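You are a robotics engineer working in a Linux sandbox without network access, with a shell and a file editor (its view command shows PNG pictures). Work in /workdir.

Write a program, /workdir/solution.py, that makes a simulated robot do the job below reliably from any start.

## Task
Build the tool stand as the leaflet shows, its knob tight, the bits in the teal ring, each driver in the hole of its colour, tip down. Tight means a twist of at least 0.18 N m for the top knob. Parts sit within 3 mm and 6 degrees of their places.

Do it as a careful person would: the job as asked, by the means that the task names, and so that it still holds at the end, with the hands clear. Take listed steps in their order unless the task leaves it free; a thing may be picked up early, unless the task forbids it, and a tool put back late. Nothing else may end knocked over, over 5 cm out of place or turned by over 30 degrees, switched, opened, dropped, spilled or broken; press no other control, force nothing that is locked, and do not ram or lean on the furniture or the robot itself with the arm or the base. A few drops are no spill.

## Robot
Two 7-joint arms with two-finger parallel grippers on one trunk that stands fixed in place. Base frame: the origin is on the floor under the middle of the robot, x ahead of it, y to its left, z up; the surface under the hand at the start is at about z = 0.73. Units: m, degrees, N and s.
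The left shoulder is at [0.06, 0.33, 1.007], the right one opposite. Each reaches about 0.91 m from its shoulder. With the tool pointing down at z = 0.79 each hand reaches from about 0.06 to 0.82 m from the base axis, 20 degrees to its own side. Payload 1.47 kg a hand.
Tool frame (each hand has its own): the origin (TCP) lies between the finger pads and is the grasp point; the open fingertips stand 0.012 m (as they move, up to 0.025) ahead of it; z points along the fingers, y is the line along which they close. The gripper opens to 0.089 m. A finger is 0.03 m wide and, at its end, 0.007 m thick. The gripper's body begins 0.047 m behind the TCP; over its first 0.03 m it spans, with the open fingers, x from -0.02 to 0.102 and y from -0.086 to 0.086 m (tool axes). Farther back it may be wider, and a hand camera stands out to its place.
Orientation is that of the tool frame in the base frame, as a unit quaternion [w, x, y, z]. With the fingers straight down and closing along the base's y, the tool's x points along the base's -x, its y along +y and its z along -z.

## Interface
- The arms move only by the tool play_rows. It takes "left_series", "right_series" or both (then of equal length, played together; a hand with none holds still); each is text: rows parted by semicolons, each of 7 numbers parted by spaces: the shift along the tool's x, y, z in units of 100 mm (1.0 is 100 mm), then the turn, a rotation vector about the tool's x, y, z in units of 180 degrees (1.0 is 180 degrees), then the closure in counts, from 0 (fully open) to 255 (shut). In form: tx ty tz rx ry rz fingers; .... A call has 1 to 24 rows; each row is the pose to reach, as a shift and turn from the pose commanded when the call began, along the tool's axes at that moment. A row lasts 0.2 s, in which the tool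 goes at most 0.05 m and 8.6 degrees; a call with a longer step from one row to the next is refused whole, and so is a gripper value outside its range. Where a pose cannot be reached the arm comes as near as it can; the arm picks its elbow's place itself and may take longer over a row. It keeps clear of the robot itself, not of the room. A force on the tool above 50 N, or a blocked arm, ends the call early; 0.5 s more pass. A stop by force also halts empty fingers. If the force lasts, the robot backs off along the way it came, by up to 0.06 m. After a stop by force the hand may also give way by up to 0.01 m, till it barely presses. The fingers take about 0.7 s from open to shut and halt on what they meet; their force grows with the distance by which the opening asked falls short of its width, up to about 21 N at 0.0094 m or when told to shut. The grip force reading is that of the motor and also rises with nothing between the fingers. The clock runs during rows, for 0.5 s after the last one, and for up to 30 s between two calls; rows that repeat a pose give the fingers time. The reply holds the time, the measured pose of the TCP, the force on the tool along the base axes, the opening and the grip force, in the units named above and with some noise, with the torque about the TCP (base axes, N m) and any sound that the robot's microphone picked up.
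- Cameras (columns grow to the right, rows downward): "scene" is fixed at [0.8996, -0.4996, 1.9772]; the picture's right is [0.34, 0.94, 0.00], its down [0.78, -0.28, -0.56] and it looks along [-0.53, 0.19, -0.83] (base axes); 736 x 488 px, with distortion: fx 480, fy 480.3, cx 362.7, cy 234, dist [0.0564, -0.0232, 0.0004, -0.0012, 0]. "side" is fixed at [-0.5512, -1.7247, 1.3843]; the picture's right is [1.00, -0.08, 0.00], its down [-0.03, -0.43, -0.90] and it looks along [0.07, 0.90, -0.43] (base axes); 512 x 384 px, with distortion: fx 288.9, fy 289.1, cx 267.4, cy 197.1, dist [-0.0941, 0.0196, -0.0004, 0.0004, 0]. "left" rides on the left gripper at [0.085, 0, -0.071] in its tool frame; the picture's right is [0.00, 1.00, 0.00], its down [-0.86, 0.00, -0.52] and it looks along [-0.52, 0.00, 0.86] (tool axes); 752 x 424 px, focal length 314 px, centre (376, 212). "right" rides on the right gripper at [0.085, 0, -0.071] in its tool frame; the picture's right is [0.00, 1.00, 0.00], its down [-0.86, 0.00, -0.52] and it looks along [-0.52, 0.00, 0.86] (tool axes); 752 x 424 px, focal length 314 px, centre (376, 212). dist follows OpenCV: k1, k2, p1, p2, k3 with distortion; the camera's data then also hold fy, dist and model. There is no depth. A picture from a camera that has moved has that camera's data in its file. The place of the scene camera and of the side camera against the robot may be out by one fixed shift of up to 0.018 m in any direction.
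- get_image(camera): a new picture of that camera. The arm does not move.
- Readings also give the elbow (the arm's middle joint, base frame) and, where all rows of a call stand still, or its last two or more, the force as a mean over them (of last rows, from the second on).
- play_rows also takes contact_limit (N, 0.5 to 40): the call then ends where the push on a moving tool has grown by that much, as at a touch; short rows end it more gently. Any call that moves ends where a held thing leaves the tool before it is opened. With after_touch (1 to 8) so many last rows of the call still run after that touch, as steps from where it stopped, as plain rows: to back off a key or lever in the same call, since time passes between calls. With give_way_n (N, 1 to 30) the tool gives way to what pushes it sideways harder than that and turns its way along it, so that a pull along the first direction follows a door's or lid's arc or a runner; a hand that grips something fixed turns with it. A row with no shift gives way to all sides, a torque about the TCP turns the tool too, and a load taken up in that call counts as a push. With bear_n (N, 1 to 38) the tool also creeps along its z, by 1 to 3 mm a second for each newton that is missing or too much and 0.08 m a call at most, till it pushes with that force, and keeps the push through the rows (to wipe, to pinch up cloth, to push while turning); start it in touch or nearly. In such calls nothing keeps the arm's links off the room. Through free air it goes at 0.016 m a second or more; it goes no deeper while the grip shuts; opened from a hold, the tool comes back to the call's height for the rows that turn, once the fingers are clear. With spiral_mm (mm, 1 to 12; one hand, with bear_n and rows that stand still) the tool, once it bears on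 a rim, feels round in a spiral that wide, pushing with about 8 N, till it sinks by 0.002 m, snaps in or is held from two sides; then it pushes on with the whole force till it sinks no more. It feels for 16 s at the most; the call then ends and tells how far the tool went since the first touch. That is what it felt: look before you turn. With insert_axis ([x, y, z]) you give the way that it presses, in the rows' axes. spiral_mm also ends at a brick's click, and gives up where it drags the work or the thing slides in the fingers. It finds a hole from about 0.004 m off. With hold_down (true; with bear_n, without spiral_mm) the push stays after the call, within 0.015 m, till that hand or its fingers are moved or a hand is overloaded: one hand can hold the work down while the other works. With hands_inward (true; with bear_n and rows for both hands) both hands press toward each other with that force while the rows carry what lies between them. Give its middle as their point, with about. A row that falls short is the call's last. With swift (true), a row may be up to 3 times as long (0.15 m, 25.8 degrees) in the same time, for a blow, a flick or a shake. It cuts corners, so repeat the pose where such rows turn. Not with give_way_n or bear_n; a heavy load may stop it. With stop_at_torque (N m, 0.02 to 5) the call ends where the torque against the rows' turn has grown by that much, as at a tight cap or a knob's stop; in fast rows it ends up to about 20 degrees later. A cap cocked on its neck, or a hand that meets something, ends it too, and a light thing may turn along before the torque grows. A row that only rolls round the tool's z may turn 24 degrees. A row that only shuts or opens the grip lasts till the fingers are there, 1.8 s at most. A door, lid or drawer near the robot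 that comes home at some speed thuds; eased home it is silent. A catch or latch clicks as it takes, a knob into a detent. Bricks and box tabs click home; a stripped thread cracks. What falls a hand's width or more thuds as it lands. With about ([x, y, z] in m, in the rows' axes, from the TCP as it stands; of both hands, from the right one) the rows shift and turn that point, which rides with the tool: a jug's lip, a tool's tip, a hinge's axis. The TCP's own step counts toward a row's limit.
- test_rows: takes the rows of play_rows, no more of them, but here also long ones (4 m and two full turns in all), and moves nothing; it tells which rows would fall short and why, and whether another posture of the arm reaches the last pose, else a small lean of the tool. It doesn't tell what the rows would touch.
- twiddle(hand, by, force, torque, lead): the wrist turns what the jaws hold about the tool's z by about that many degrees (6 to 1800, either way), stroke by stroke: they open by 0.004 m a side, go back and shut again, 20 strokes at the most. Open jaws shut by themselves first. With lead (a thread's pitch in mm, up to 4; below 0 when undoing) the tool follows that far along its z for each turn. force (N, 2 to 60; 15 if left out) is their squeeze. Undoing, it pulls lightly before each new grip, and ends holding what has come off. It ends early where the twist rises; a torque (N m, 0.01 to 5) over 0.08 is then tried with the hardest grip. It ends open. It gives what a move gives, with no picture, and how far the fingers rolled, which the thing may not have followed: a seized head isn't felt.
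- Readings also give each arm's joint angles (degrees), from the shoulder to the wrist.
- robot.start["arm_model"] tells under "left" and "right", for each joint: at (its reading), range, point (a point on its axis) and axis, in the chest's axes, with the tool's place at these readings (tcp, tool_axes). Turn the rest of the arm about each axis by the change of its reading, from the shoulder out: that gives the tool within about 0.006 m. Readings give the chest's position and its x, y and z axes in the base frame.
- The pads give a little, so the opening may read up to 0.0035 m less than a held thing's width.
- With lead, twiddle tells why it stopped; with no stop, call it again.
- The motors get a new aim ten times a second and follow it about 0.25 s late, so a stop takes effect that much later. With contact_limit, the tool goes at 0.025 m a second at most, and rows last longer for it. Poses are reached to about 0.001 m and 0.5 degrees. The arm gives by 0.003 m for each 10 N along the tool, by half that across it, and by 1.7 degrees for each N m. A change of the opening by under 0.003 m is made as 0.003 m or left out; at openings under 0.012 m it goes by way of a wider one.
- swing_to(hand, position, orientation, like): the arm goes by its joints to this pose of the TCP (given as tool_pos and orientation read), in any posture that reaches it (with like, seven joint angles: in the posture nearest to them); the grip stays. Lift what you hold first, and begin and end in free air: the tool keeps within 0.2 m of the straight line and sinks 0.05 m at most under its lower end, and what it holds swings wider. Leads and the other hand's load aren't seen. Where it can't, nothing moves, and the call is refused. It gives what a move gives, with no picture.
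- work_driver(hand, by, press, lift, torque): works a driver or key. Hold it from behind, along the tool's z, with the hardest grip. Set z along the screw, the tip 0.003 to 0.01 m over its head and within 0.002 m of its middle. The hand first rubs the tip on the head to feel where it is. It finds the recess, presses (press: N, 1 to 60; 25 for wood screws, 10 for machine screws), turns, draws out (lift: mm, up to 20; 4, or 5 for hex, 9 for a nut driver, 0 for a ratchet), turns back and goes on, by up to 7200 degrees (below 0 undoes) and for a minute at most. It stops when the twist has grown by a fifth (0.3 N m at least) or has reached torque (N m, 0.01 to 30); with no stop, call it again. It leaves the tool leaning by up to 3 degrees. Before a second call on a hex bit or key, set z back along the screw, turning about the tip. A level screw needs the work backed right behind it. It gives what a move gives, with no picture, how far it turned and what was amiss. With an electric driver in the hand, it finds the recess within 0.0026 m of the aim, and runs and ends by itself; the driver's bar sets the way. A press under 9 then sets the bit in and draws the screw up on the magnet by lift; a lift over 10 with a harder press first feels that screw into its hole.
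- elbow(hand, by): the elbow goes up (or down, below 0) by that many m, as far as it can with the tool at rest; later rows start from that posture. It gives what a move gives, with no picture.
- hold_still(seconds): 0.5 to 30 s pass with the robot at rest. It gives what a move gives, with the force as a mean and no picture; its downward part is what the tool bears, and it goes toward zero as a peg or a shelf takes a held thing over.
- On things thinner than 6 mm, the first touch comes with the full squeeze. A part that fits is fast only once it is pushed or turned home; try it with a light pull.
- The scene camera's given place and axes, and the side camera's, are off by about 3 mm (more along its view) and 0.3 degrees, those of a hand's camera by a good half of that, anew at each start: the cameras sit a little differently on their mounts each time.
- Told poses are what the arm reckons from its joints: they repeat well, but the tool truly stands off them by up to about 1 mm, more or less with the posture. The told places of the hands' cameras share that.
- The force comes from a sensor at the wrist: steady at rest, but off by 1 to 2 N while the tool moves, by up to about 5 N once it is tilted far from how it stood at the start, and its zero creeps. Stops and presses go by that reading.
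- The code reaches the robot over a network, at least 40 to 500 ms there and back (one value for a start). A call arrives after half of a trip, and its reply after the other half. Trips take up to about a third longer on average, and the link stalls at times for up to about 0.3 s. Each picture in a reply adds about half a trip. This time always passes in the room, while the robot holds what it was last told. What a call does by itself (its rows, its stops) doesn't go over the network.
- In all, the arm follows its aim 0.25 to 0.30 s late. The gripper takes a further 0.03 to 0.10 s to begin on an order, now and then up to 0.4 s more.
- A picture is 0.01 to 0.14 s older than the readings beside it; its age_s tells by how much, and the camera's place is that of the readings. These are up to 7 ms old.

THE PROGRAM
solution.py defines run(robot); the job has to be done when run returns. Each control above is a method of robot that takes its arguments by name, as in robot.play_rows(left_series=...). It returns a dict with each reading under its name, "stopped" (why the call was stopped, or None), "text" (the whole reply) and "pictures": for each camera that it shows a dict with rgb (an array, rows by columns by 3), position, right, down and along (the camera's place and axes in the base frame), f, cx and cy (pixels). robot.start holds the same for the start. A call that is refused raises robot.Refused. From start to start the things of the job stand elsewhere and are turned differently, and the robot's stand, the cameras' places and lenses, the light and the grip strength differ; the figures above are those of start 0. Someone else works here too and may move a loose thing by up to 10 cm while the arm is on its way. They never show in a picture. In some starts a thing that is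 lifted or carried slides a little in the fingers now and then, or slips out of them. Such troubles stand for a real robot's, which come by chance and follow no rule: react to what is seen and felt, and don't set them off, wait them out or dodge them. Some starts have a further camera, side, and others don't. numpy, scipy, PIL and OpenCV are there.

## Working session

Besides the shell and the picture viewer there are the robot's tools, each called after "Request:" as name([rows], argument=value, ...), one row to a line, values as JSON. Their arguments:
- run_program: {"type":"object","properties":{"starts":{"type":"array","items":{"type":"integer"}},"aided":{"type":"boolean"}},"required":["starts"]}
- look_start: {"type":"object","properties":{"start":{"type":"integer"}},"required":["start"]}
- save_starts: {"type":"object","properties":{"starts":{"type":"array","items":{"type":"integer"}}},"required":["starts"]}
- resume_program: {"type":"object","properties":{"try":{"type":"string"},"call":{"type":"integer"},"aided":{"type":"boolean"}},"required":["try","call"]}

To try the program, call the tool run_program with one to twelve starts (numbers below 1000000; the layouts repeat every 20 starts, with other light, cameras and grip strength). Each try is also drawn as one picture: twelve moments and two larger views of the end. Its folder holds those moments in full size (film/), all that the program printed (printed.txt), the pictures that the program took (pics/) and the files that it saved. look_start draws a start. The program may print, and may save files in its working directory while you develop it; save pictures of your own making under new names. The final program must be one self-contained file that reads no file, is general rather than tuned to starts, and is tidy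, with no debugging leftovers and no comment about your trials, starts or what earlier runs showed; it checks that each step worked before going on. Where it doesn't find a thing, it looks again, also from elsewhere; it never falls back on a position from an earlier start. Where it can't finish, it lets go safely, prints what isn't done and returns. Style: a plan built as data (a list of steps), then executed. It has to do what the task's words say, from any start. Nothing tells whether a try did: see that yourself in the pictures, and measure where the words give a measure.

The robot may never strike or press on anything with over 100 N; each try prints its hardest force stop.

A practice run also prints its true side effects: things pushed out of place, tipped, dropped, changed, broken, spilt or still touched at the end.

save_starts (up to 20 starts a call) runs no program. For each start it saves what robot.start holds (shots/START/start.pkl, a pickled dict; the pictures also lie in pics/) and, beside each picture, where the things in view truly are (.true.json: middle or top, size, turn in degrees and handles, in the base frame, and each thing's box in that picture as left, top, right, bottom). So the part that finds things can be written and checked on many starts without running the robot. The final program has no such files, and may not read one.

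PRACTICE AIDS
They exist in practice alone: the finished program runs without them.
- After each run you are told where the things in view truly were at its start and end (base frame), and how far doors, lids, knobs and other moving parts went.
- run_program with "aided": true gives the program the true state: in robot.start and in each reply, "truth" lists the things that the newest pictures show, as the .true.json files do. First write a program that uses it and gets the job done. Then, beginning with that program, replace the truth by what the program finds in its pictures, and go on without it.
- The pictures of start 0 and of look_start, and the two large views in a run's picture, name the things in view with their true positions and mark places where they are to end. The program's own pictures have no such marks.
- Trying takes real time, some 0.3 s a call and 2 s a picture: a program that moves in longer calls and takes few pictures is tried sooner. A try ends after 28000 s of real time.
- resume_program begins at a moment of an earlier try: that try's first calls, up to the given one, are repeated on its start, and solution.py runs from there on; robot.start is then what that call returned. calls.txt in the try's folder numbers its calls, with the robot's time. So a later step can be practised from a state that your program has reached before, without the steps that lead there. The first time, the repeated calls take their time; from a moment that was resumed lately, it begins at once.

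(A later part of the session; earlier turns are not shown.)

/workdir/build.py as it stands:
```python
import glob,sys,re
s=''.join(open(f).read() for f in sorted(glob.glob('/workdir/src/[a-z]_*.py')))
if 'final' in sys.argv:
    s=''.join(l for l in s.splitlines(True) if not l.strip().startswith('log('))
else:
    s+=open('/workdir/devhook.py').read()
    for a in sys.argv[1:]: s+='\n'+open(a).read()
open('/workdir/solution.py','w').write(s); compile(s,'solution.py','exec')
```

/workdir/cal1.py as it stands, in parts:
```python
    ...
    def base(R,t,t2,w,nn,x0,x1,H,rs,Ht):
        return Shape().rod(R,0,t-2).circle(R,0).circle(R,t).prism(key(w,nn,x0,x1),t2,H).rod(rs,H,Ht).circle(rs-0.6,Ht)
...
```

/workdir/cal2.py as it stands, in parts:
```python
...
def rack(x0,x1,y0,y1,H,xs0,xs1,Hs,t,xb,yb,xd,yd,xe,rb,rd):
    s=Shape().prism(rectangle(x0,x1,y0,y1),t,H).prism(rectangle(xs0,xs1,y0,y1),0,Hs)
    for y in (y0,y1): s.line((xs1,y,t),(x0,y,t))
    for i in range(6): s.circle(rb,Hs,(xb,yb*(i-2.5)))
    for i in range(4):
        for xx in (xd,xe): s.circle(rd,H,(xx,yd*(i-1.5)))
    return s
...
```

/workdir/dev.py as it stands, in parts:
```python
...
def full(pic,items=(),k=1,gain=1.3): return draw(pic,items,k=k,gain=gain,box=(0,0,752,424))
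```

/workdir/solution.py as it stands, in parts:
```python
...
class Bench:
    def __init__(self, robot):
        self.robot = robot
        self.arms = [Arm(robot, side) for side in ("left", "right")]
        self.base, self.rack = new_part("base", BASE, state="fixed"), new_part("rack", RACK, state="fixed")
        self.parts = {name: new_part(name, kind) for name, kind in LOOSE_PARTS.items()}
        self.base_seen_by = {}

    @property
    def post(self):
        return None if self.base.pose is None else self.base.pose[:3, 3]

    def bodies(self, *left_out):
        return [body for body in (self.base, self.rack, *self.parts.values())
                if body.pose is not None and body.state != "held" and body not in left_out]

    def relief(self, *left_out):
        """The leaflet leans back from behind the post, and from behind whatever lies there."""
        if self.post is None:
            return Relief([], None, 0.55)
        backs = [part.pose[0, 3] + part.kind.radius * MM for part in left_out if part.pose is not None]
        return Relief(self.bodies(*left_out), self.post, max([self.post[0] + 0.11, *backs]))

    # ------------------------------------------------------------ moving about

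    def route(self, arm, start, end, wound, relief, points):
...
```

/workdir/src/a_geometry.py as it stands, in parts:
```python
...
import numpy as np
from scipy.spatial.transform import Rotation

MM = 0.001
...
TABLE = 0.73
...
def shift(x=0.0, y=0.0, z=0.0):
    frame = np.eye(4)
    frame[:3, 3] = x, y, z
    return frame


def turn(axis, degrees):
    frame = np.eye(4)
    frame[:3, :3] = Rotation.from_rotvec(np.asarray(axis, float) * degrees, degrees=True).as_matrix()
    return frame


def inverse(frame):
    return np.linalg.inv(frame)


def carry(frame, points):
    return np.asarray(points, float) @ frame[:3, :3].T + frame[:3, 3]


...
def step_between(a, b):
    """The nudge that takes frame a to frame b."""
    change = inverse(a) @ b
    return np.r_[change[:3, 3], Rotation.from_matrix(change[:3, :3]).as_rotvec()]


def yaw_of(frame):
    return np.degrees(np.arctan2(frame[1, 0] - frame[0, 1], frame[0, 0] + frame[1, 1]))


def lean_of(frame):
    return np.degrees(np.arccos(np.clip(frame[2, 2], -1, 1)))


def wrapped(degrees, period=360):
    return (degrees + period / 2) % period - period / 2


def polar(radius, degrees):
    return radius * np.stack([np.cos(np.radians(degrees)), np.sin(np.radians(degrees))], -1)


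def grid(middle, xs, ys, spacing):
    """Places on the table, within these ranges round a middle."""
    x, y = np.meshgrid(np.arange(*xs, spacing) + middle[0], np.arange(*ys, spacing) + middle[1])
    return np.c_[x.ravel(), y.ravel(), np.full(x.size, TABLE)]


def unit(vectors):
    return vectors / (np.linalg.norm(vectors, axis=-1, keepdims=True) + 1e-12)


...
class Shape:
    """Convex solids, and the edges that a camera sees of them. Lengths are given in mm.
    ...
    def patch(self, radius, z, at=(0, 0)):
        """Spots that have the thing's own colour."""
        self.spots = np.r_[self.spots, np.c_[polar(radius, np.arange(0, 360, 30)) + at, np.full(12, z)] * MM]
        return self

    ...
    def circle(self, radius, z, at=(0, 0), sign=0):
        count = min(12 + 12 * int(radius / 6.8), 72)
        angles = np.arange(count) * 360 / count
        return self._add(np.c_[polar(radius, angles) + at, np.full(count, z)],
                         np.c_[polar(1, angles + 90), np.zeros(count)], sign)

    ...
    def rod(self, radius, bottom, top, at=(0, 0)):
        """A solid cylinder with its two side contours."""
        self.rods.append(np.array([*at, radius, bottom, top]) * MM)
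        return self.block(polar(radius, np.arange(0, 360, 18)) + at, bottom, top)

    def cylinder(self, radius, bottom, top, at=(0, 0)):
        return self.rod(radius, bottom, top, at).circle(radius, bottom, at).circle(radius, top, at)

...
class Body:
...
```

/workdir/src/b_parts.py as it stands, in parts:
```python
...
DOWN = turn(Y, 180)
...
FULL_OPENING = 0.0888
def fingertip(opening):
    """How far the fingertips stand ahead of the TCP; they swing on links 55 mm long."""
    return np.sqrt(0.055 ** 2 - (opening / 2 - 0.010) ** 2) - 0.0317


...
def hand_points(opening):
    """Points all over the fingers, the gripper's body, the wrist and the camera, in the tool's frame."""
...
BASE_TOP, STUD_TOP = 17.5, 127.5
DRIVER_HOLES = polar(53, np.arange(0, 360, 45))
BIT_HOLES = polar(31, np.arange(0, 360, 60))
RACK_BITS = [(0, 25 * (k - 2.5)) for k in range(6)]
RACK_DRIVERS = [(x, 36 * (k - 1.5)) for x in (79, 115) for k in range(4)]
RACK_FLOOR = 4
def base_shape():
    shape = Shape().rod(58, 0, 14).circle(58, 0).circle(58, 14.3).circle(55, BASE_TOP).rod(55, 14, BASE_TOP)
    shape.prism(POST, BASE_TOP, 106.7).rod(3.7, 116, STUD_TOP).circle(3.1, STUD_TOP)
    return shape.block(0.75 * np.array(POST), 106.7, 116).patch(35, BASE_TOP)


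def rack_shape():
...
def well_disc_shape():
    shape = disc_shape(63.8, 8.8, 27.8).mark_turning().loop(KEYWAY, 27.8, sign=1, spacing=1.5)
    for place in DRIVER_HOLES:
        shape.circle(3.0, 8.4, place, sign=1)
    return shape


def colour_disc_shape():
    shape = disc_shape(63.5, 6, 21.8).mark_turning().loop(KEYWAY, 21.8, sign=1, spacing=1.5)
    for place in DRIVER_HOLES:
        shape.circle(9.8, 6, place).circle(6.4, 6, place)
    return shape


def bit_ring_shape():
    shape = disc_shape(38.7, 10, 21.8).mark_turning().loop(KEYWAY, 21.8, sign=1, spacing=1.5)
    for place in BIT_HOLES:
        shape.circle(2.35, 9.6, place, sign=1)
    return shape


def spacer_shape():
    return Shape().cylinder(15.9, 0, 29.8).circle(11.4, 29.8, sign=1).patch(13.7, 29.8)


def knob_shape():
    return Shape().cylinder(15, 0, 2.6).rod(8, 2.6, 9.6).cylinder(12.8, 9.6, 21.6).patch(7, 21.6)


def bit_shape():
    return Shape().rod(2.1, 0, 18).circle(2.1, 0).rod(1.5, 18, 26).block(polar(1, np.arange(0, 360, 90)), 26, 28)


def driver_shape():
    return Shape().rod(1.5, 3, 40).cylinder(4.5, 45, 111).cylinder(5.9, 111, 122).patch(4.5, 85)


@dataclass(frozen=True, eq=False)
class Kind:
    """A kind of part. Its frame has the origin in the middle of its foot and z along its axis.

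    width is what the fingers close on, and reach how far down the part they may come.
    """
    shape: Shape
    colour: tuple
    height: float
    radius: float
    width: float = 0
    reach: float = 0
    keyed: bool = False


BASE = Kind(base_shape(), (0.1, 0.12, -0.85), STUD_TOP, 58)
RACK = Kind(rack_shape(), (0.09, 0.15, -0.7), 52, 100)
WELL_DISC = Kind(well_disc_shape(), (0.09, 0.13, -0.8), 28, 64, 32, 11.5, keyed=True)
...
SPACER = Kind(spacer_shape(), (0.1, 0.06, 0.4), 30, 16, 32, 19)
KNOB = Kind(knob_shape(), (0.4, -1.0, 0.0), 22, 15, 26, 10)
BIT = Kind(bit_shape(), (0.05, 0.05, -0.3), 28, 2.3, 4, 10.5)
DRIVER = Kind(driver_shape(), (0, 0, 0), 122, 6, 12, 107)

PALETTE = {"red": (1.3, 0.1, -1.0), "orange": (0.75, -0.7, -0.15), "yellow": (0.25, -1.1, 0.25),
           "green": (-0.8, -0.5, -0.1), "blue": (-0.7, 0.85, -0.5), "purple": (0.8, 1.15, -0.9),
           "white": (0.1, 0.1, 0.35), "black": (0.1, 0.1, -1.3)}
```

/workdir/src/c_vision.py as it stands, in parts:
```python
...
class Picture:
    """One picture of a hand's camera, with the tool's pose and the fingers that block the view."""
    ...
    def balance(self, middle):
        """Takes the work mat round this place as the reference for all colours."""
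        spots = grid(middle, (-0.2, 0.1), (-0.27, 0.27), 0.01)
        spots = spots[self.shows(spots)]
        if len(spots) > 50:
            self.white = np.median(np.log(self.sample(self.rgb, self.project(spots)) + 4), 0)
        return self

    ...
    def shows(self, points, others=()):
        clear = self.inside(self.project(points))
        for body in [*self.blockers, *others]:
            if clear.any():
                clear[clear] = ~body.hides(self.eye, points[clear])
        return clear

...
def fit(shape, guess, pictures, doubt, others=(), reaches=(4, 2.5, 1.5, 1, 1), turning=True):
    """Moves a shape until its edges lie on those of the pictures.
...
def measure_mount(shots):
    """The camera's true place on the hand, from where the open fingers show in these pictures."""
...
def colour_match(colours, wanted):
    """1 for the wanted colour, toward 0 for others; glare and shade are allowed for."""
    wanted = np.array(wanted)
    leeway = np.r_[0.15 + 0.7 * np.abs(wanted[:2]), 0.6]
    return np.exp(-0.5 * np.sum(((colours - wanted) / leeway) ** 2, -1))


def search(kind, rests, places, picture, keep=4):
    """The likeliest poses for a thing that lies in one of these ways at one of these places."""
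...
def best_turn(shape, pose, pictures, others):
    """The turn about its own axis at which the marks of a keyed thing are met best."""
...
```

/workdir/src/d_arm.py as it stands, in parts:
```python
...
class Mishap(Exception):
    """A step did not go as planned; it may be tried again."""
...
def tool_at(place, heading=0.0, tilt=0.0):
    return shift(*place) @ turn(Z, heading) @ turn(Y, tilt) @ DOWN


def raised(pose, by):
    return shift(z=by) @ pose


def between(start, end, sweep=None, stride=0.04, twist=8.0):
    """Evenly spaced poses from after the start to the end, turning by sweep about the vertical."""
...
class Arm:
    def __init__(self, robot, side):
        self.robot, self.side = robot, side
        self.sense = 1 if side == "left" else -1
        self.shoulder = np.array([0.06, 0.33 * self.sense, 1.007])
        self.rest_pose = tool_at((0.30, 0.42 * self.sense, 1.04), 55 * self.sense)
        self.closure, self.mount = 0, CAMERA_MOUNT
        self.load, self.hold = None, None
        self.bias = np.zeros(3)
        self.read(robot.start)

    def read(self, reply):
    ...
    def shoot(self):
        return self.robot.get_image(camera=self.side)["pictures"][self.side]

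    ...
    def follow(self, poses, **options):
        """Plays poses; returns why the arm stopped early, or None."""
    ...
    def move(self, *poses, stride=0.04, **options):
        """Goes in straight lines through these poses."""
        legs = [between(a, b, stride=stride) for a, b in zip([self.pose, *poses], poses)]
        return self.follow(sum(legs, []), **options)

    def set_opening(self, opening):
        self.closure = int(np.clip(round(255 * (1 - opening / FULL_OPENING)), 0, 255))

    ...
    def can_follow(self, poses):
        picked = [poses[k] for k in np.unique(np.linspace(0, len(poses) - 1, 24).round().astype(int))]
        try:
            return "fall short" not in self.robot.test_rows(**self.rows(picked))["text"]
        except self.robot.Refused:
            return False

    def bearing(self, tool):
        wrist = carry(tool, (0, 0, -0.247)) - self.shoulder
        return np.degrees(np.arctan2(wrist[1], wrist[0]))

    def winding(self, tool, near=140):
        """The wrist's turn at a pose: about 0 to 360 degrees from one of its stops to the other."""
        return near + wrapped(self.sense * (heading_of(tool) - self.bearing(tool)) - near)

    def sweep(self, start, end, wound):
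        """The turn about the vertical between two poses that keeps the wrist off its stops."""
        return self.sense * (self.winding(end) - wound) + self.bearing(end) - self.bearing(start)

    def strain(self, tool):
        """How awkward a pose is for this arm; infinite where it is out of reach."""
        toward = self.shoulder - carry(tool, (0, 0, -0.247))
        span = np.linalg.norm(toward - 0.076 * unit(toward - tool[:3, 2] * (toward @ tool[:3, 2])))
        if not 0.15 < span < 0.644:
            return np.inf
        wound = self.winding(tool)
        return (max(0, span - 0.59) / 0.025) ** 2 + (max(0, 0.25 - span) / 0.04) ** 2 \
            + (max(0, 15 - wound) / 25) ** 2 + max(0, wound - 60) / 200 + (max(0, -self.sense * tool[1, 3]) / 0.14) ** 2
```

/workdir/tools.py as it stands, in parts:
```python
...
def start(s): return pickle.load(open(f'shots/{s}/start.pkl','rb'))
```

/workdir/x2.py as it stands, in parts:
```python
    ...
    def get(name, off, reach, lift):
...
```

```bash
cd /workdir
python3 - <<'E'
s=open('src/b_parts.py').read()
i=s.index('def bit_shape')
s=s[:i]+'''def bit_shape():
    return Shape().rod(2.15, 0, 18).circle(2.15, 0).rod(1.4, 18, 25).rod(1.0, 25, 28)


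def driver_shape():
    shape = Shape().rod(1.35, 3, 25).rod(2.6, 26.5, 29).rod(3.6, 30.5, 33).rod(4.4, 37, 111).cylinder(5.9, 111, 122)
    return shape.patch(4.4, 85)


@dataclass(frozen=True, eq=False)
class Kind:
    """A kind of part. Its frame has the origin in the middle of its foot and z along its axis.

    width is what the fingers close on, and reach how far down the part they may come.
    Each grip is a tilt of the tool (degrees) and the part's offset from the middle of the pads.
    """
    shape: Shape
    colour: tuple
    height: float
    radius: float
    width: float = 0
    reach: float = 0
    keyed: bool = False
    grips: tuple = ((0, 0), (-15, 0))


BASE = Kind(base_shape(), (0.1, 0.12, -0.85), STUD_TOP, 58)
RACK = Kind(rack_shape(), (0.09, 0.15, -0.7), 52, 100)
WELL_DISC = Kind(well_disc_shape(), (0.09, 0.13, -0.8), 28, 64, 32, 11.5, keyed=True, grips=((-27, 0),))
COLOUR_DISC = Kind(colour_disc_shape(), (0.1, 0.11, 0.14), 22, 64, 32, 9, keyed=True)
BIT_RING = Kind(bit_ring_shape(), (-0.65, 0.26, 0.0), 22, 39, 32, 12.5, keyed=True)
SPACER = Kind(spacer_shape(), (0.1, 0.06, 0.4), 30, 16, 32, 17)
KNOB = Kind(knob_shape(), (0.4, -1.0, 0.0), 22, 15, 26, 8, grips=((0, 0),))
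BIT = Kind(bit_shape(), (0.05, 0.05, -0.3), 28, 2.3, 4.5, 10.5, grips=((0, -5), (0, 5), (0, -9), (0, 9)))
DRIVER = Kind(driver_shape(), (0, 0, 0), 122, 6, 12, 103)

PALETTE = {"red": (1.3, 0.1, -1.3), "orange": (0.75, -0.8, -0.5), "yellow": (0.25, -1.3, -0.1),
           "green": (-0.85, -0.55, -0.2), "blue": (-0.42, 0.77, -0.8), "purple": (0.68, 0.9, -1.2),
           "white": (0.08, 0.07, 0.1), "black": (0.1, 0.05, -1.2)}
'''
open('src/b_parts.py','w').write(s)

s=open('src/a_geometry.py').read()
s=s.replace("from scipy.spatial.transform","from scipy.optimize import linear_sum_assignment\nfrom scipy.spatial.transform")
open('src/a_geometry.py','w').write(s)

s=open('src/c_vision.py').read()
s+='''

def name_colours(colours):
    """Gives each of eight colours its own name from the palette."""
    distances = np.linalg.norm((np.array(colours)[:, None] - list(PALETTE.values())) * (1, 1, 0.4), axis=-1)
    return [list(PALETTE)[k] for k in linear_sum_assignment(distances ** 2)[1]]
'''
open('src/c_vision.py','w').write(s)

s=open('src/d_arm.py').read()
s=s.replace('''        wound = self.winding(tool)
        return (max''','''        wound = self.winding(tool)
        if not 6 < wound < 335:
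            return np.inf
        return (max''')
s=s.replace('def winding(self, tool, near=140)','def winding(self, tool, near=175)')
s=s.replace("(max(0, 15 - wound) / 25) ** 2","(max(0, 25 - wound) / 20) ** 2")
s=s.replace('''    def sweep(self''','''    @property
    def wound(self):
        return self.winding(self.pose, self.joints[6] + 175)

    @property
    def askew(self):
        """How far the shoulder has drifted from the posture with the elbow up, in degrees."""
        return abs(self.joints[0] + self.sense * self.bearing(self.pose))

    def sweep(self''')
open('src/d_arm.py','w').write(s)
E
cat > src/e_bench.py <<'E'


# ---------------------------------------------------------------- the bench and what is on it

LOOSE_PARTS = {"well disc": WELL_DISC, "colour disc": COLOUR_DISC, "teal ring": BIT_RING,
               "spacer tube": SPACER, "knob": KNOB}


@dataclass(eq=False)
class Part(Body):
    """Its state is one of fixed, loose, racked, held, lost and placed."""
    name: str = ""
    kind: Kind = None
    state: str = "loose"
    slot: np.ndarray = None
    colour: str = None


def new_part(name, kind, state="loose", slot=None):
    return Part(kind.shape, None, name, kind, state, slot)


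class Relief:
    """The height of everything on the bench; what stays above it can come and go straight up."""
    CELL, CORNER, SIZE = 2 * MM, np.array([0.0, -0.8]), (500, 800)

    def __init__(self, bodies, post, leaflet):
        x, y = (self.CORNER[k] + self.CELL * np.arange(self.SIZE[k]) for k in (0, 1))
        self.heights = np.full(self.SIZE, TABLE, np.float32)
        if post is not None:
            self.heights[:, np.abs(y - post[1]) > 0.40] += 0.035
            self.heights[:, np.abs(y - post[1]) > 0.52] += 0.07
        self.heights = np.maximum(self.heights, TABLE + np.clip(2 * (x - leaflet), 0, 0.3)[:, None]).astype(np.float32)
        for corners in (carry(body.pose, corners) for body in bodies for corners in body.shape.corners):
            outline = np.round((corners[:, 1::-1] - self.CORNER[::-1]) / self.CELL).astype(np.int32)
            layer = np.zeros(self.SIZE, np.float32)
            cv2.fillConvexPoly(layer, cv2.convexHull(outline), float(corners[:, 2].max()))
            np.maximum(self.heights, layer, out=self.heights)
        self.widened = {}

    def shortfall(self, points, margin):
        """How far these points must rise to clear all that stands within a margin of them."""
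        cells = round(margin / self.CELL)
        if cells not in self.widened:
            disc = cv2.getStructuringElement(cv2.MORPH_ELLIPSE, (2 * cells + 1,) * 2)
            self.widened[cells] = cv2.dilate(self.heights, disc)
        index = np.clip(np.round((points[:, :2] - self.CORNER) / self.CELL).astype(int), 0, np.array(self.SIZE) - 1)
        return float(np.max(self.widened[cells][index[:, 0], index[:, 1]] - points[:, 2]))

    def crowding(self, points):
        """0 with room all round, more where it is tight, infinite where the points would touch."""
        if self.shortfall(points, 0) > -1 * MM:
            return np.inf
        return sum(cost for margin, cost in ((2 * MM, 12), (4 * MM, 3), (6 * MM, 2), (12 * MM, 1.5), (24 * MM, 0.5))
                   if self.shortfall(points, margin) > -1 * MM)


def within_a_row(a, b):
    step = step_between(a, b)
    return np.linalg.norm(step[:3]) < 0.036 and np.degrees(np.linalg.norm(step[3:])) < 8.1


def surface_points(shape):
    corners = np.concatenate(shape.corners)
    return np.r_[corners, corners * (0.7, 0.7, 1), corners * (0.35, 0.35, 1)]


def route(arm, start, end, wound, relief, points):
    """Poses from start to end: straight up, over whatever is or may come in the way, straight down."""
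    def clear_height(pose):
        placed = carry(pose, points)
        return pose[2, 3] + max(0, relief.shortfall(placed, 12 * MM) + 0.012, TABLE + 0.04 - placed[:, 2].min())

    way = [start] + between(start, end, arm.sweep(start, end, wound), stride=0.01, twist=4)
    needed = np.array([clear_height(pose) for pose in way])
    needed = np.maximum(needed, np.maximum(np.r_[needed[1:], 0], np.r_[0, needed[:-1]]))
    heights = np.minimum(np.maximum.accumulate(needed), np.maximum.accumulate(needed[::-1])[::-1])
    for order in (slice(None), slice(None, None, -1)):
        slope = 0.02 * np.arange(len(way))
        heights[order] = np.maximum.accumulate(heights[order] + slope) - slope
    way = [raised(pose, height - pose[2, 3]) for pose, height in zip(way, heights)]
    poses = [start]
    for pose, following in zip(way, way[1:] + [None]):
        if len(poses) == 1 or following is None or not within_a_row(poses[-1], following):
            poses += between(poses[-1], pose)
    return poses[1:] + between(poses[-1], end)


class Bench:
    def __init__(self, robot):
        self.robot = robot
        self.arms = [Arm(robot, side) for side in ("left", "right")]
        self.base, self.rack = new_part("base", BASE, "fixed"), new_part("rack", RACK, "fixed")
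        parts = [new_part(name, kind) for name, kind in LOOSE_PARTS.items()]
        for word, kind, places in (("bit", BIT, RACK_BITS), ("driver", DRIVER, RACK_DRIVERS)):
            parts += [new_part(f"{word} {k + 1}", kind, "racked", shift(*np.array([*place, RACK_FLOOR]) * MM))
                      for k, place in enumerate(places)]
        self.parts = {part.name: part for part in parts}
        self.base_seen_by, self.hole_colours = {}, None

    @property
    def post(self):
        return None if self.base.pose is None else self.base.pose[:3, 3]

    def bodies(self, *left_out):
        return [body for body in (self.base, self.rack, *self.parts.values())
                if body.pose is not None and body.state not in ("held", "lost") and body not in left_out]

    def loads(self):
        return [Body(arm.load.shape, arm.pose @ arm.hold) for arm in self.arms if arm.load is not None]

    def set_rack(self, pose):
        self.rack.pose = pose
        for part in self.parts.values():
            if part.state == "racked":
                part.pose = pose @ part.slot

    def relief(self, *left_out):
        """The leaflet leans back from behind the post, and from behind whatever lies there."""
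        if self.post is None:
            return Relief([], None, 0.55)
        backs = [part.pose[0, 3] + part.kind.radius * MM for part in left_out if part.pose is not None]
        return Relief(self.bodies(*left_out), self.post, max([self.post[0] + 0.11, *backs]))

    # ------------------------------------------------------------ moving about

    def make_way(self, arm):
        for other in self.arms:
            if other is not arm and not self.resting(other):
                self.rest(other)

    def travel(self, arm, end, opening=None, near=()):
        """Goes to a pose; near names the parts that the hand may come close to."""
        self.make_way(arm)
        self.fly(arm, end, opening, near)

    def fly(self, arm, end, opening=None, near=()):
        points = hand_points(arm.opening)
        if arm.load is not None:
            points = np.r_[points, carry(arm.hold, surface_points(arm.load.shape))]
        if opening is not None:
            points = np.r_[points, hand_points(opening)]
        poses = route(arm, arm.pose, end, arm.wound, self.relief(*near), points)
        if opening is not None:
            arm.set_opening(opening)
        stop = arm.follow(poses)
        if stop:
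            raise Mishap(f"the {arm.side} arm stopped on its way: {stop}")

    def resting(self, arm):
        return np.linalg.norm(arm.pose[:3, 3] - arm.rest_pose[:3, 3]) < 0.02

    def rest(self, arm):
        try:
            self.fly(arm, arm.rest_pose)
        except Mishap:
            arm.move(raised(arm.pose, max(0, 1.0 - arm.pose[2, 3])))
        if arm.askew > 15 or not self.resting(arm):
            arm.swing(arm.rest_pose)

    # ------------------------------------------------------------ finding things

    def look(self, arm):
        return arm.look().balance((0.5, 0.0) if self.post is None else self.post)

    def refit(self, part, picture, doubt):
        found = fit(part.shape, part.pose, [picture], doubt, self.bodies(part) + self.loads())
        log("refit", part.name, (step_between(part.pose, found.pose) * SC).round(2), round(found.support, 2), found.points)
        return found

    def spot(self, part, pictures, places):
        """Looks for an upright part at these places; keeps its pose if it is clearly there."""
        kind, others, best = part.kind, self.bodies(part), (0.62, None)
        for picture in pictures:
            for pose in search(kind, [np.eye(4)], places, picture):
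                pose = fit(kind.shape, pose, [picture], (4, 4, 0.3, 0.1, 0.1, 3), reaches=(3, 1.5), turning=False).pose
                if self.overlaps(part, pose):
                    continue
                if kind.keyed:
                    pose = best_turn(kind.shape, pose, [picture], others)
                found = fit(kind.shape, pose, [picture], (4, 4, 0.5, 0.1, 0.1, 4), others, reaches=(3, 2, 1, 1))
                tint = colour_match(np.median(picture.colours(carry(found.pose, kind.shape.spots)), 0), kind.colour)
                merit = found.support * (0.5 + 0.5 * tint) * min(1, found.points / 50)
                if merit > best[0]:
                    best = merit, found.pose
        log("spot", part.name, round(best[0], 2), None if best[1] is None else (best[1][:3, 3] / MM, round(yaw_of(best[1]))))
        if best[1] is not None:
            part.pose = best[1]
        return best[1] is not None

    def overlaps(self, part, pose):
        return any(np.linalg.norm(other.pose[:2, 3] - pose[:2, 3]) < 0.8 * (other.kind.radius + part.kind.radius) * MM
                   for other in self.bodies(part, self.rack) if other.kind not in (BIT, DRIVER))

    def views_of(self, place, height, arms, swings=(25, 75, 130)):
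        """Pictures of a place from this height above it, taken from one side after another."""
        for arm, swing in itertools.product(arms, swings):
            heading = arm.bearing(shift(*place) @ DOWN) + arm.sense * swing
            pose = tool_at(place + [*polar(-0.3 * height + 0.025, heading), height], heading, 0)
            if arm.strain(pose) < np.inf:
                self.travel(arm, pose, FULL_OPENING)
                yield self.look(arm)

    def nearest_arms(self, place):
        return sorted(self.arms, key=lambda arm: np.linalg.norm(arm.shoulder - place) + 0.15 * self.resting(arm))

    def overviews(self):
        """Pictures of the whole mat, the most useful first."""
        left, right = self.arms
        for arm, x, y, z, heading, tilt in [
                (left, -0.10, 0.13, 1.00, 5, 15), (right, -0.10, -0.19, 1.00, -5, 15),
                (right, 0.0, -0.33, 0.98, -25, 5), (left, -0.03, 0.06, 0.98, -10, 5),
                (left, -0.02, 0.28, 0.97, 30, 10), (left, -0.17, 0.2, 0.97, 20, 20),
                (right, -0.17, -0.08, 0.97, 0, 20), (right, -0.05, -0.10, 0.99, -40, 0)]:
            pose = tool_at((self.post[0] + x, self.post[1] + y, z), heading, tilt)
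            if arm.winding(pose, 0) < 12:
                pose = tool_at(pose[:3, 3], arm.bearing(pose) + 20 * arm.sense, tilt)
            if arm.strain(pose) < np.inf:
                self.travel(arm, pose, FULL_OPENING)
                yield self.look(arm)

    def find_loose(self, wanted):
        """Looks from one place after another until all these parts are found."""
        places = grid(self.post, (-0.25, 0.2), (-0.40, 0.40), 3 * MM)
        for picture in self.overviews():
            for part in wanted:
                if part.pose is None:
                    self.spot(part, [picture], places)
            if all(part.pose is not None for part in wanted):
                return

    def find_again(self, part):
        """Looks round the place where a loose part was, then all over the bench."""
        before, part.pose = part.pose, None
        if before is not None:
            place = np.r_[before[:2, 3], TABLE]
            for picture in self.views_of(place, 0.21, self.nearest_arms(place)[:1], (25, 75)):
                if self.spot(part, [picture], grid(place, (-0.13, 0.13), (-0.13, 0.13), 2.5 * MM)):
                    break
        if part.pose is None:
            self.find_loose([part])
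        if part.pose is None:
            raise Mishap(f"the {part.name} is nowhere to be seen")
        part.state = "loose"

    def find_fixtures(self):
        shots = {arm: [self.robot.start["pictures"][arm.side]] for arm in self.arms}
        places = grid((0, 0), (0.25, 0.75), (-0.45, 0.35), 3 * MM)
        for arm in self.arms:
            arm.set_opening(FULL_OPENING)
            arm.move(raised(arm.pose, max(0, 1.04 - arm.pose[2, 3])))
            arm.swing(tool_at((0.36, 0.3 * arm.sense, 1.05), 15 * arm.sense))
        for x, y, tilt in ((0.38, 0.2, 12), (0.30, 0.15, 15), (0.46, 0.15, 5)):
            pictures = []
            for arm in self.arms:
                arm.move(tool_at((x, y * arm.sense, 1.03), 0, tilt))
                shots[arm].append(arm.shoot())
                arm.mount = measure_mount(shots[arm])
                pictures.append(Picture(shots[arm][-1], arm.mount, arm.opening).balance((0.5, 0.0)))
            for fixture in (self.base, self.rack):
                if fixture.pose is None:
                    self.spot(fixture, pictures, places)
            if self.base.pose is not None and self.rack.pose is not None:
                return self.set_rack(self.rack.pose)
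        raise Mishap("the base or the rack was not found")

    def measure_base(self, arm):
        """Finds the base's pose from close by, in this arm's own reckoning."""
        pictures = list(self.views_of(self.post, 0.165, [arm], (15, 70)))
        found = fit(BASE.shape, self.base.pose, pictures, (3, 3, 1, 0.05, 0.05, 2), self.bodies(self.base))
        log("base", arm.side, found.pose[:3, 3] / MM, round(yaw_of(found.pose), 2), round(found.support, 2))
        if found.support < 0.5:
            raise Mishap("the base is not clearly seen")
        self.base.pose = self.base_seen_by[arm] = found.pose

    def read_colours(self, spots, pictures, hosts):
        """Names eight colours, each from its own spots, which lie on these hosts."""
        samples = [[] for _ in spots]
        for picture in pictures:
            for found, place, host in zip(samples, spots, hosts):
                points = place(picture)
                points = points[picture.shows(points, self.bodies())]
                found += list(picture.colours(points)) if len(points) else []
            if all(len(found) >= 12 for found in samples):
                colours = [np.median(found, 0) for found in samples]
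                log("colours", list(zip(name_colours(colours), np.round(colours, 2).tolist())))
                return name_colours(colours)
        raise Mishap("not all colours can be seen")
E
cat > src/f_skills.py <<'E'


# ---------------------------------------------------------------- choosing a grasp

@dataclass(frozen=True)
class Seat:
    """Where a part belongs: a place (mm) on a host, and how far above it the part begins to go in."""
    host: str
    place: tuple
    depth: float


@dataclass
class Transfer:
    arm: Arm
    grip: tuple
    pick_turn: float
    place_turn: float

    def resembles(self, other):
        apart = wrapped(np.array([self.pick_turn - other.pick_turn, self.place_turn - other.place_turn]))
        return self.arm is other.arm and self.grip[0] == other.grip[0] and np.abs(apart).max() < 25


def grasp(kind, about, grip):
    """The tool's pose on a part, in the part's frame."""
    tilt, offset = grip
    height = (kind.reach + 16 * abs(np.sin(np.radians(tilt)))) * MM
    return tool_at((0, 0, height), about, tilt) @ shift(-offset * MM, 0, -fingertip(kind.width * MM))


def gape(kind):
    """The opening with which the fingers come down on a part."""
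    return (kind.width + (8 if kind in (BIT, DRIVER) else 18)) * MM


def let_go_width(kind):
    return (kind.width + 8) * MM


def choose_transfer(bench, part, goal, depth):
    """The easiest way to take a part and bring it to a goal, or None."""
    kind, relief = part.kind, bench.relief(part)
    shut = hand_points(kind.width * MM)
    wide, narrow = np.r_[shut, hand_points(gape(kind))], np.r_[shut, hand_points(let_go_width(kind))]
    turns = np.arange(0, 360, 10)
    options = []
    for grip in kind.grips:
        grasps = [grasp(kind, about, grip) for about in turns]
        picks, places = [part.pose @ g for g in grasps], [goal @ g for g in grasps]
        at_pick = np.array([relief.crowding(carry(pose, wide)) for pose in picks])
        at_place = np.array([relief.crowding(carry(pose, narrow)) for pose in places])
        for arm in bench.arms:
            taking = at_pick + [arm.strain(pose) + arm.strain(raised(pose, 0.06)) for pose in picks]
            placing = at_place + [arm.strain(pose) + arm.strain(raised(pose, depth * MM + 0.02)) for pose in places]
            extra = abs(grip[0]) / 10 + abs(grip[1]) / 10 + 0.5 * bench.resting(arm)
            pairs = [(k, k) for k in range(len(turns))] if kind.keyed else \
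                itertools.product(np.argsort(taking)[:9], np.argsort(placing)[:9])
            options += [(taking[i] + placing[j] + extra, Transfer(arm, grip, turns[i], turns[j])) for i, j in pairs]
    options = sorted((option for option in options if option[0] < np.inf), key=lambda option: option[0])
    tried = []
    for cost, transfer in options:
        arm = transfer.arm
        if len(tried) > 15 or any(transfer.resembles(other) for other in tried):
            continue
        tried.append(transfer)
        bench.make_way(arm)
        if arm.askew > 50:
            bench.rest(arm)
        pick = part.pose @ grasp(kind, transfer.pick_turn, transfer.grip)
        place = goal @ grasp(kind, transfer.place_turn, transfer.grip)
        over = raised(place, depth * MM + 0.012)
        loaded = np.r_[narrow, carry(inverse(pick) @ part.pose, surface_points(kind.shape))]
        poses = route(arm, arm.pose, pick, arm.wound, relief, wide)
        poses += route(arm, pick, over, arm.winding(pick), relief, loaded) + between(over, place)
        log("option", round(cost, 1), arm.side, transfer.grip, transfer.pick_turn, transfer.place_turn)
        if arm.can_follow(poses):
            return transfer
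    return None


# ---------------------------------------------------------------- handling parts

def seat_pose(bench, seat, arm=None):
    host = bench.base_seen_by.get(arm, bench.base.pose) if seat.host == "base" else bench.parts[seat.host].pose
    return host @ shift(*np.array(seat.place) * MM)


def still_holds(arm):
    return arm.opening > 0.6 * arm.load.kind.width * MM


def pick(bench, part, transfer):
    arm, kind = transfer.arm, part.kind
    on_part = grasp(kind, transfer.pick_turn, transfer.grip)
    clear = (kind.height - kind.reach) * MM
    bench.travel(arm, raised(part.pose @ on_part, clear + (0.012 if part.state == "racked" else 0.03)), gape(kind), [part])
    picture = bench.look(arm)
    if part.state == "racked":
        bench.set_rack(bench.refit(bench.rack, picture, (2, 2, 0.5, 0.05, 0.05, 0.3)).pose)
    else:
        found = bench.refit(part, picture, (3, 3, 0.5, 0.1, 0.1, 2 if kind.keyed else 0.01))
        if found.support < 0.55:
            part.state = "lost"
            raise Mishap(f"the {part.name} is not where it was")
        part.pose = found.pose
    target = part.pose @ on_part
    if arm.move(raised(target, clear + 5 * MM), target, stride=4 * MM, contact_limit=6):
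        part.state = "lost"
        raise Mishap(f"the fingers met something on their way to the {part.name}")
    arm.grip(0)
    log("gripped", arm.opening, arm.force)
    if abs(arm.opening - kind.width * MM) > min(3.5, 0.25 * kind.width) * MM:
        part.state = "lost"
        arm.grip(gape(kind))
        raise Mishap(f"the fingers missed the {part.name}")
    part.state, arm.load = "held", part
    arm.hold = inverse(on_part) if kind.keyed else inverse(grasp(kind, 0, transfer.grip))
    arm.hold[:3, 3] = (inverse(arm.pose) @ part.pose)[:3, 3] * (1, 0, 1)
    arm.place_turn = 0 if kind.keyed else transfer.place_turn
    arm.move(raised(arm.pose, 0.056 if kind is DRIVER else 0.02), stride=0.01)
    check_hold(bench, arm, bench.look(arm))


def check_hold(bench, arm, picture):
    part = arm.load
    if not still_holds(arm):
        raise Mishap(f"the {part.name} slipped out of the fingers")
    doubt = (2, 2, 2, 2, 2, 2) if part.kind.keyed else (2, 0.2, 1, 0.3, 2, 0.01)
    found = fit(part.shape, picture.tool @ arm.hold, [picture], doubt)
    log("hold", part.name, (step_between(picture.tool @ arm.hold, found.pose) * SC).round(2), round(found.support, 2), found.points)
    if part.kind is not BIT:
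        arm.hold = inverse(picture.tool) @ found.pose


def seated_pose(bench, arm, seat):
    """The tool's pose with the part that it holds in its seat."""
    return seat_pose(bench, seat, arm) @ turn(Z, arm.place_turn) @ inverse(arm.hold)


def bring(bench, arm, seat):
    """Carries the held part to just above its seat and looks at both."""
    bench.travel(arm, raised(seated_pose(bench, arm, seat), seat.depth * MM + 0.012))
    picture = bench.look(arm)
    check_hold(bench, arm, picture)
    if seat.host != "base":
        host = bench.parts[seat.host]
        host.pose = bench.refit(host, picture, (1.5, 1.5, 1, 0.1, 0.1, 2)).pose


def lower(arm, seated, depth):
    """Lowers the held part until it bears; returns how far (mm) it stays above its seat."""
    poses = between(arm.pose, raised(seated, (depth + 3) * MM), stride=3 * MM)
    poses += between(poses[-1], raised(seated, 3 * MM), stride=(1.5 if depth < 20 else 3) * MM)
    poses += between(poses[-1], raised(seated, -4 * MM), stride=1 * MM)
    stop = arm.follow(poses, contact_limit=5)
    log("lower", bool(stop), (arm.pose[:3, 3] - seated[:3, 3]) / MM, arm.force, arm.torque)
    return (arm.pose[2, 3] - seated[2, 3]) / MM


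def feel_in(arm, seated):
    """Feels round for the opening with the held part; returns how far (mm) it stays above its seat."""
    down = -arm.pose[2, :3]
    arm.follow([arm.pose] * 2, bear_n=8, spiral_mm=4, insert_axis=down.tolist())
    log("spiral", (arm.pose[:3, 3] - seated[:3, 3]) / MM, arm.force, arm.torque)
    return (arm.pose[2, 3] - seated[2, 3]) / MM


def let_go(bench, arm, state):
    part = arm.load
    part.pose, part.state, arm.load = arm.pose @ arm.hold, state, None
    arm.grip(let_go_width(part.kind))
    arm.move(raised(arm.pose, (part.kind.height - part.kind.reach) * MM + 0.025), stride=0.01)


def take(bench, part, seat):
    """Gets the part into a hand, unless it is in one; returns that arm."""
    for arm in bench.arms:
        if arm.load is part:
            return arm
    if part.state == "lost" and part.slot is not None:
        part.state = "racked"
        bench.set_rack(bench.rack.pose)
    if part.pose is None or part.state == "lost":
        bench.find_again(part)
    transfer = choose_transfer(bench, part, seat_pose(bench, seat), seat.depth)
    if transfer is None:
        raise Mishap(f"no grasp for the {part.name}")
    pick(bench, part, transfer)
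    return transfer.arm


def check_placed(bench, arm, part, seat):
    part.pose = seat_pose(bench, seat, arm)
    found = bench.refit(part, bench.look(arm), (1, 1, 2, 0.1, 0.1, 2) if part.kind.keyed else (1, 1, 2, 2, 2, 0.01))
    if part.kind.keyed:
        part.pose = found.pose


def insert(bench, part, seat):
    arm = take(bench, part, seat)
    bring(bench, arm, seat)
    seated = seated_pose(bench, arm, seat)
    gap = lower(arm, seated, seat.depth)
    if gap > 2.5 and still_holds(arm):
        bench.look(arm)
        gap = feel_in(arm, seated)
        if gap > 2.5:
            gap = lower_on(arm, seated)
    if gap > 2.5 or not still_holds(arm):
        bench.look(arm)
        arm.move(raised(arm.pose, (seat.depth - gap + 8) * MM), stride=5 * MM)
        raise Mishap(f"the {part.name} did not go home")
    let_go(bench, arm, "placed")
    check_placed(bench, arm, part, seat)


def lower_on(arm, seated):
    drop = arm.pose[2, 3] - seated[2, 3] + 4 * MM
    arm.move(raised(arm.pose, -drop), stride=1.5 * MM, contact_limit=5)
    log("lower on", (arm.pose[:3, 3] - seated[:3, 3]) / MM, arm.force, arm.torque)
    return (arm.pose[2, 3] - seated[2, 3]) / MM


# ---------------------------------------------------------------- the steps

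def survey(bench, step):
    if bench.base.pose is None or bench.rack.pose is None:
        bench.find_fixtures()
    bench.find_loose([bench.parts[name] for name in LOOSE_PARTS])
    for arm in bench.nearest_arms(bench.post):
        bench.measure_base(arm)


def fit_part(bench, step):
    insert(bench, bench.parts[step.part], step.seat)


def screw_on(bench, step):
    part = bench.parts[step.part]
    arm = take(bench, part, step.seat)
    bring(bench, arm, step.seat)
    seated = seated_pose(bench, arm, step.seat)
    lower(arm, seated, step.seat.depth)
    for _ in range(5):
        reply = arm.read(bench.robot.twiddle(hand=arm.side, by=1800, force=15, torque=KNOB_TORQUE, lead=1.0))
        log("TW", (arm.pose[:3, 3] - seated[:3, 3]) / MM, arm.torque)
        if "torque asked" in (reply["stopped"] or ""):
            break
    let_go(bench, arm, "placed")
    check_placed(bench, arm, part, step.seat)


def read_hole_colours(bench, step):
    disc = bench.parts["colour disc"]
    rings = [carry(disc.pose, np.c_[polar(8.1, np.arange(0, 360, 15)) + hole, np.full(24, 6)] * MM) for hole in DRIVER_HOLES]
    place = disc.pose[:3, 3]
    bench.hole_colours = bench.read_colours([lambda picture, ring=ring: ring for ring in rings],
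                                            bench.views_of(place, 0.12, bench.nearest_arms(place)), [disc] * 8)


def read_driver_colours(bench, step):
    drivers = [part for part in bench.parts.values() if part.kind is DRIVER]

    def handle(driver, picture):
        axis = carry(driver.pose, np.outer(np.arange(62, 108, 2), Z) * MM)
        return axis + 4.6 * MM * unit((picture.eye - axis) * (1, 1, 0))

    def pictures():
        place = np.mean([driver.pose[:3, 3] for driver in drivers], 0) + 0.08 * Z
        for picture in bench.views_of(place - 0.05 * X, 0.12, bench.nearest_arms(place), (15, 50, 100)):
            bench.set_rack(bench.refit(bench.rack, picture, (2, 2, 0.5, 0.05, 0.05, 0.3)).pose)
            yield picture

    names = bench.read_colours([lambda picture, driver=driver: handle(driver, picture) for driver in drivers], pictures(), drivers)
    for driver, name in zip(drivers, names):
        driver.colour = name


def fit_driver(bench, step):
    colour = bench.hole_colours[step.part]
    insert(bench, next(part for part in bench.parts.values() if part.colour == colour), step.seat)


# ---------------------------------------------------------------- the plan

KNOB_TORQUE = 0.26
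TRIES = 5


@dataclass(frozen=True)
class Step:
    text: str
    action: callable
    part: object = None
    seat: Seat = None


def on_post(height):
    return Seat("base", (0, 0, BASE_TOP + height), STUD_TOP - BASE_TOP - height)


PLAN = [
    Step("find the parts", survey),
    Step("put the well disc on the post", fit_part, "well disc", on_post(0)),
    Step("put the spacer tube on the post", fit_part, "spacer tube", on_post(28)),
    Step("put the colour disc on the post", fit_part, "colour disc", on_post(58)),
    Step("read the colours of the holes", read_hole_colours),
    Step("put the teal ring on the post", fit_part, "teal ring", on_post(80)),
    Step("screw the knob tight", screw_on, "knob", Seat("teal ring", (0, 0, 22), 8)),
    *[Step(f"put bit {6 - k} in the teal ring", fit_part, f"bit {6 - k}", Seat("teal ring", (*BIT_HOLES[hole], 4), 6))
      for k, hole in enumerate((1, 0, 2, 5, 3, 4))],
    Step("read the colours of the drivers", read_driver_colours),
    *[Step(f"put the matching driver in hole {hole + 1}", fit_driver, hole, Seat("colour disc", (*DRIVER_HOLES[hole], -53.6), 60))
      for hole in (1, 2, 0, 3, 7, 4, 6, 5)],
]


def recover(bench):
    for arm in bench.arms:
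        if arm.load is not None and not still_holds(arm):
            part, arm.load = arm.load, None
            part.pose, part.state = arm.pose @ arm.hold, "lost"
            bench.look(arm)
            arm.move(raised(arm.pose, 0.04))
            arm.grip(0.05)
            bench.look(arm)


def attempt(bench, step):
    log("==", step.text)
    log(dump(bench))
    for _ in range(TRIES):
        try:
            step.action(bench, step)
            return True
        except Mishap as mishap:
            print(f"{step.text}: {mishap}")
            recover(bench)
    return False


def run(robot):
    bench = Bench(robot)
    for step in PLAN:
        if not attempt(bench, step):
            print("not done:", step.text)
            break
    for arm in bench.arms:
        bench.rest(arm)
E
sed -i 's/        self.load, self.hold = None, None/        self.load, self.hold, self.place_turn = None, None, 0/' src/d_arm.py
cat > devhook.py <<'E'


# ================= development hook
import pickle as _pk, time as _time, traceback as _tb
SC = np.array([1e3] * 3 + [57.3] * 3)
np.set_printoptions(suppress=True, precision=2, linewidth=200)
_f = open("log.txt", "w")
def log(*a):
    if a != (None,): _print(*a, file=_f, flush=True)
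_NAMES = {"teal ring": "bit ring", "knob": "top knob"}
class _Rec:
    def __init__(s, r):
        s.r, s.start, s.Refused, s.n, s.last, s.move = r, r.start, r.Refused, globals().get("OFFSET", 0), r.start, globals().get("OFFSET", 0)
    def __getattr__(s, name):
        def call(**kw):
            s.n += 1
            try: rep = getattr(s.r, name)(**kw)
            except s.Refused as e:
                log(f"   #{s.n} REFUSED {name} {str(e)[:200]}"); raise
            if name == "get_image":
                c = kw["camera"]
                p = dict(rep["pictures"][c]); p["rgb"] = cv2.imencode(".png", p["rgb"])[1]
                a = _B[0].arms[c == "right"]
                _pk.dump({"pic": p, "opening": s.last.get(c + "_opening"), "mount": a.mount, "side": c,
                          "truth": rep.get("truth"), "world": {b.name: (b.pose, b.state) for b in [_B[0].base, _B[0].rack, *_B[0].parts.values()]},
                          "hold": a.hold, "load": a.load and a.load.name}, open(f"p{s.n:03d}.pkl", "wb"))
                extra = ""
                if a.load is not None and rep.get("truth"):
                    T = a.pose @ a.hold; mid = carry(T, (0, 0, a.load.kind.height / 2 * MM))
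                    word = _NAMES.get(a.load.name, {"bit": "spare bit", "dri": "driver"}.get(a.load.name[:3], a.load.name))
                    ts = [t for t in rep["truth"] if word in t["name"]]
                    if ts:
                        t = min(ts, key=lambda t: np.linalg.norm(t["centre"] - mid)); d = (t["centre"] - mid) @ a.pose[:3, :3] / MM
                        extra = f"TRUE-held(tool) {d.round(1)} tilt {t['tilt']} mine {lean_of(T):.0f} dyaw {wrapped(t['yaw'] + 90 - yaw_of(T)):.0f}"
                log(f"   #{s.n} pic {c}", extra)
            elif name != "test_rows":
                s.last, s.move = rep, s.n
                h = kw.get("hand") or ("left" if "left_series" in kw else "right")
                extra = [l for l in rep["text"].split("\n") if not l.startswith(("time", "left_", "right_", "chest", "stopped")) and "joints allow" not in l]
                rows = kw.get(h + "_series", "").count(";") + 1
                stop = (rep["stopped"] or "").replace("the force on the tool changed by as much as was asked", "CONTACT").split("; the commanded")[0]
                log(f"   #{s.n} t{rep['time']:.0f} {name[:4]}{rows} {h[0]} {rep[h+'_tool_pos']} o{rep[h+'_opening']} F{rep[h+'_wrist_force']} J{[round(j) for j in rep[h+'_joint angles']]}", stop, *extra)
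            else:
                if "fall short" in rep["text"]: log(f"   #{s.n} test", rep["text"][:200])
            return rep
        return call
_B = []
def dump(bench):
    d = {"arms": [({k: v for k, v in vars(a).items() if k in ("mount", "closure", "bias", "hold", "place_turn")}, a.load and a.load.name, bench.base_seen_by.get(a)) for a in bench.arms],
         "more": {b.name: {k: v for k, v in vars(b).items() if k not in ("shape", "kind")} for b in [bench.base, bench.rack, *bench.parts.values()]},
         "holes": bench.hole_colours}
    _pk.dump(d, open(f"s{bench.robot.move:03d}.pkl", "wb")); log(f"   state s{bench.robot.move:03d}")
def restore(bench, f):
    d = _pk.load(open("/workdir/runs/" + f, "rb"))
    for n, v in d["more"].items():
        vars(getattr(bench, n) if n in ("base", "rack") else bench.parts[n]).update(v)
    for a, (v, load, seen) in zip(bench.arms, d["arms"]):
        vars(a).update(v); a.load = load and bench.parts[load]
        if seen is not None: bench.base_seen_by[a] = seen
        a.read(bench.robot.start)
    bench.hole_colours = d["holes"]
_init = Bench.__init__
def _init2(s, r):
    _init(s, r); _B.append(s)
    if globals().get("STATE"): restore(s, STATE)
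Bench.__init__ = _init2
_run = run
_print = print
def print(*a, **k):
    _print(*a, **k); log("PRINT", *a)
def run(robot):
    t = _time.time(); c = _time.process_time()
    try:
        _run(_Rec(robot))
    except Exception:
        log(_tb.format_exc()); _print(_tb.format_exc()[-600:])
    log("real", round(_time.time() - t), "cpu", round(_time.process_time() - c))
E
python3 build.py
```

```text
(no output)
```

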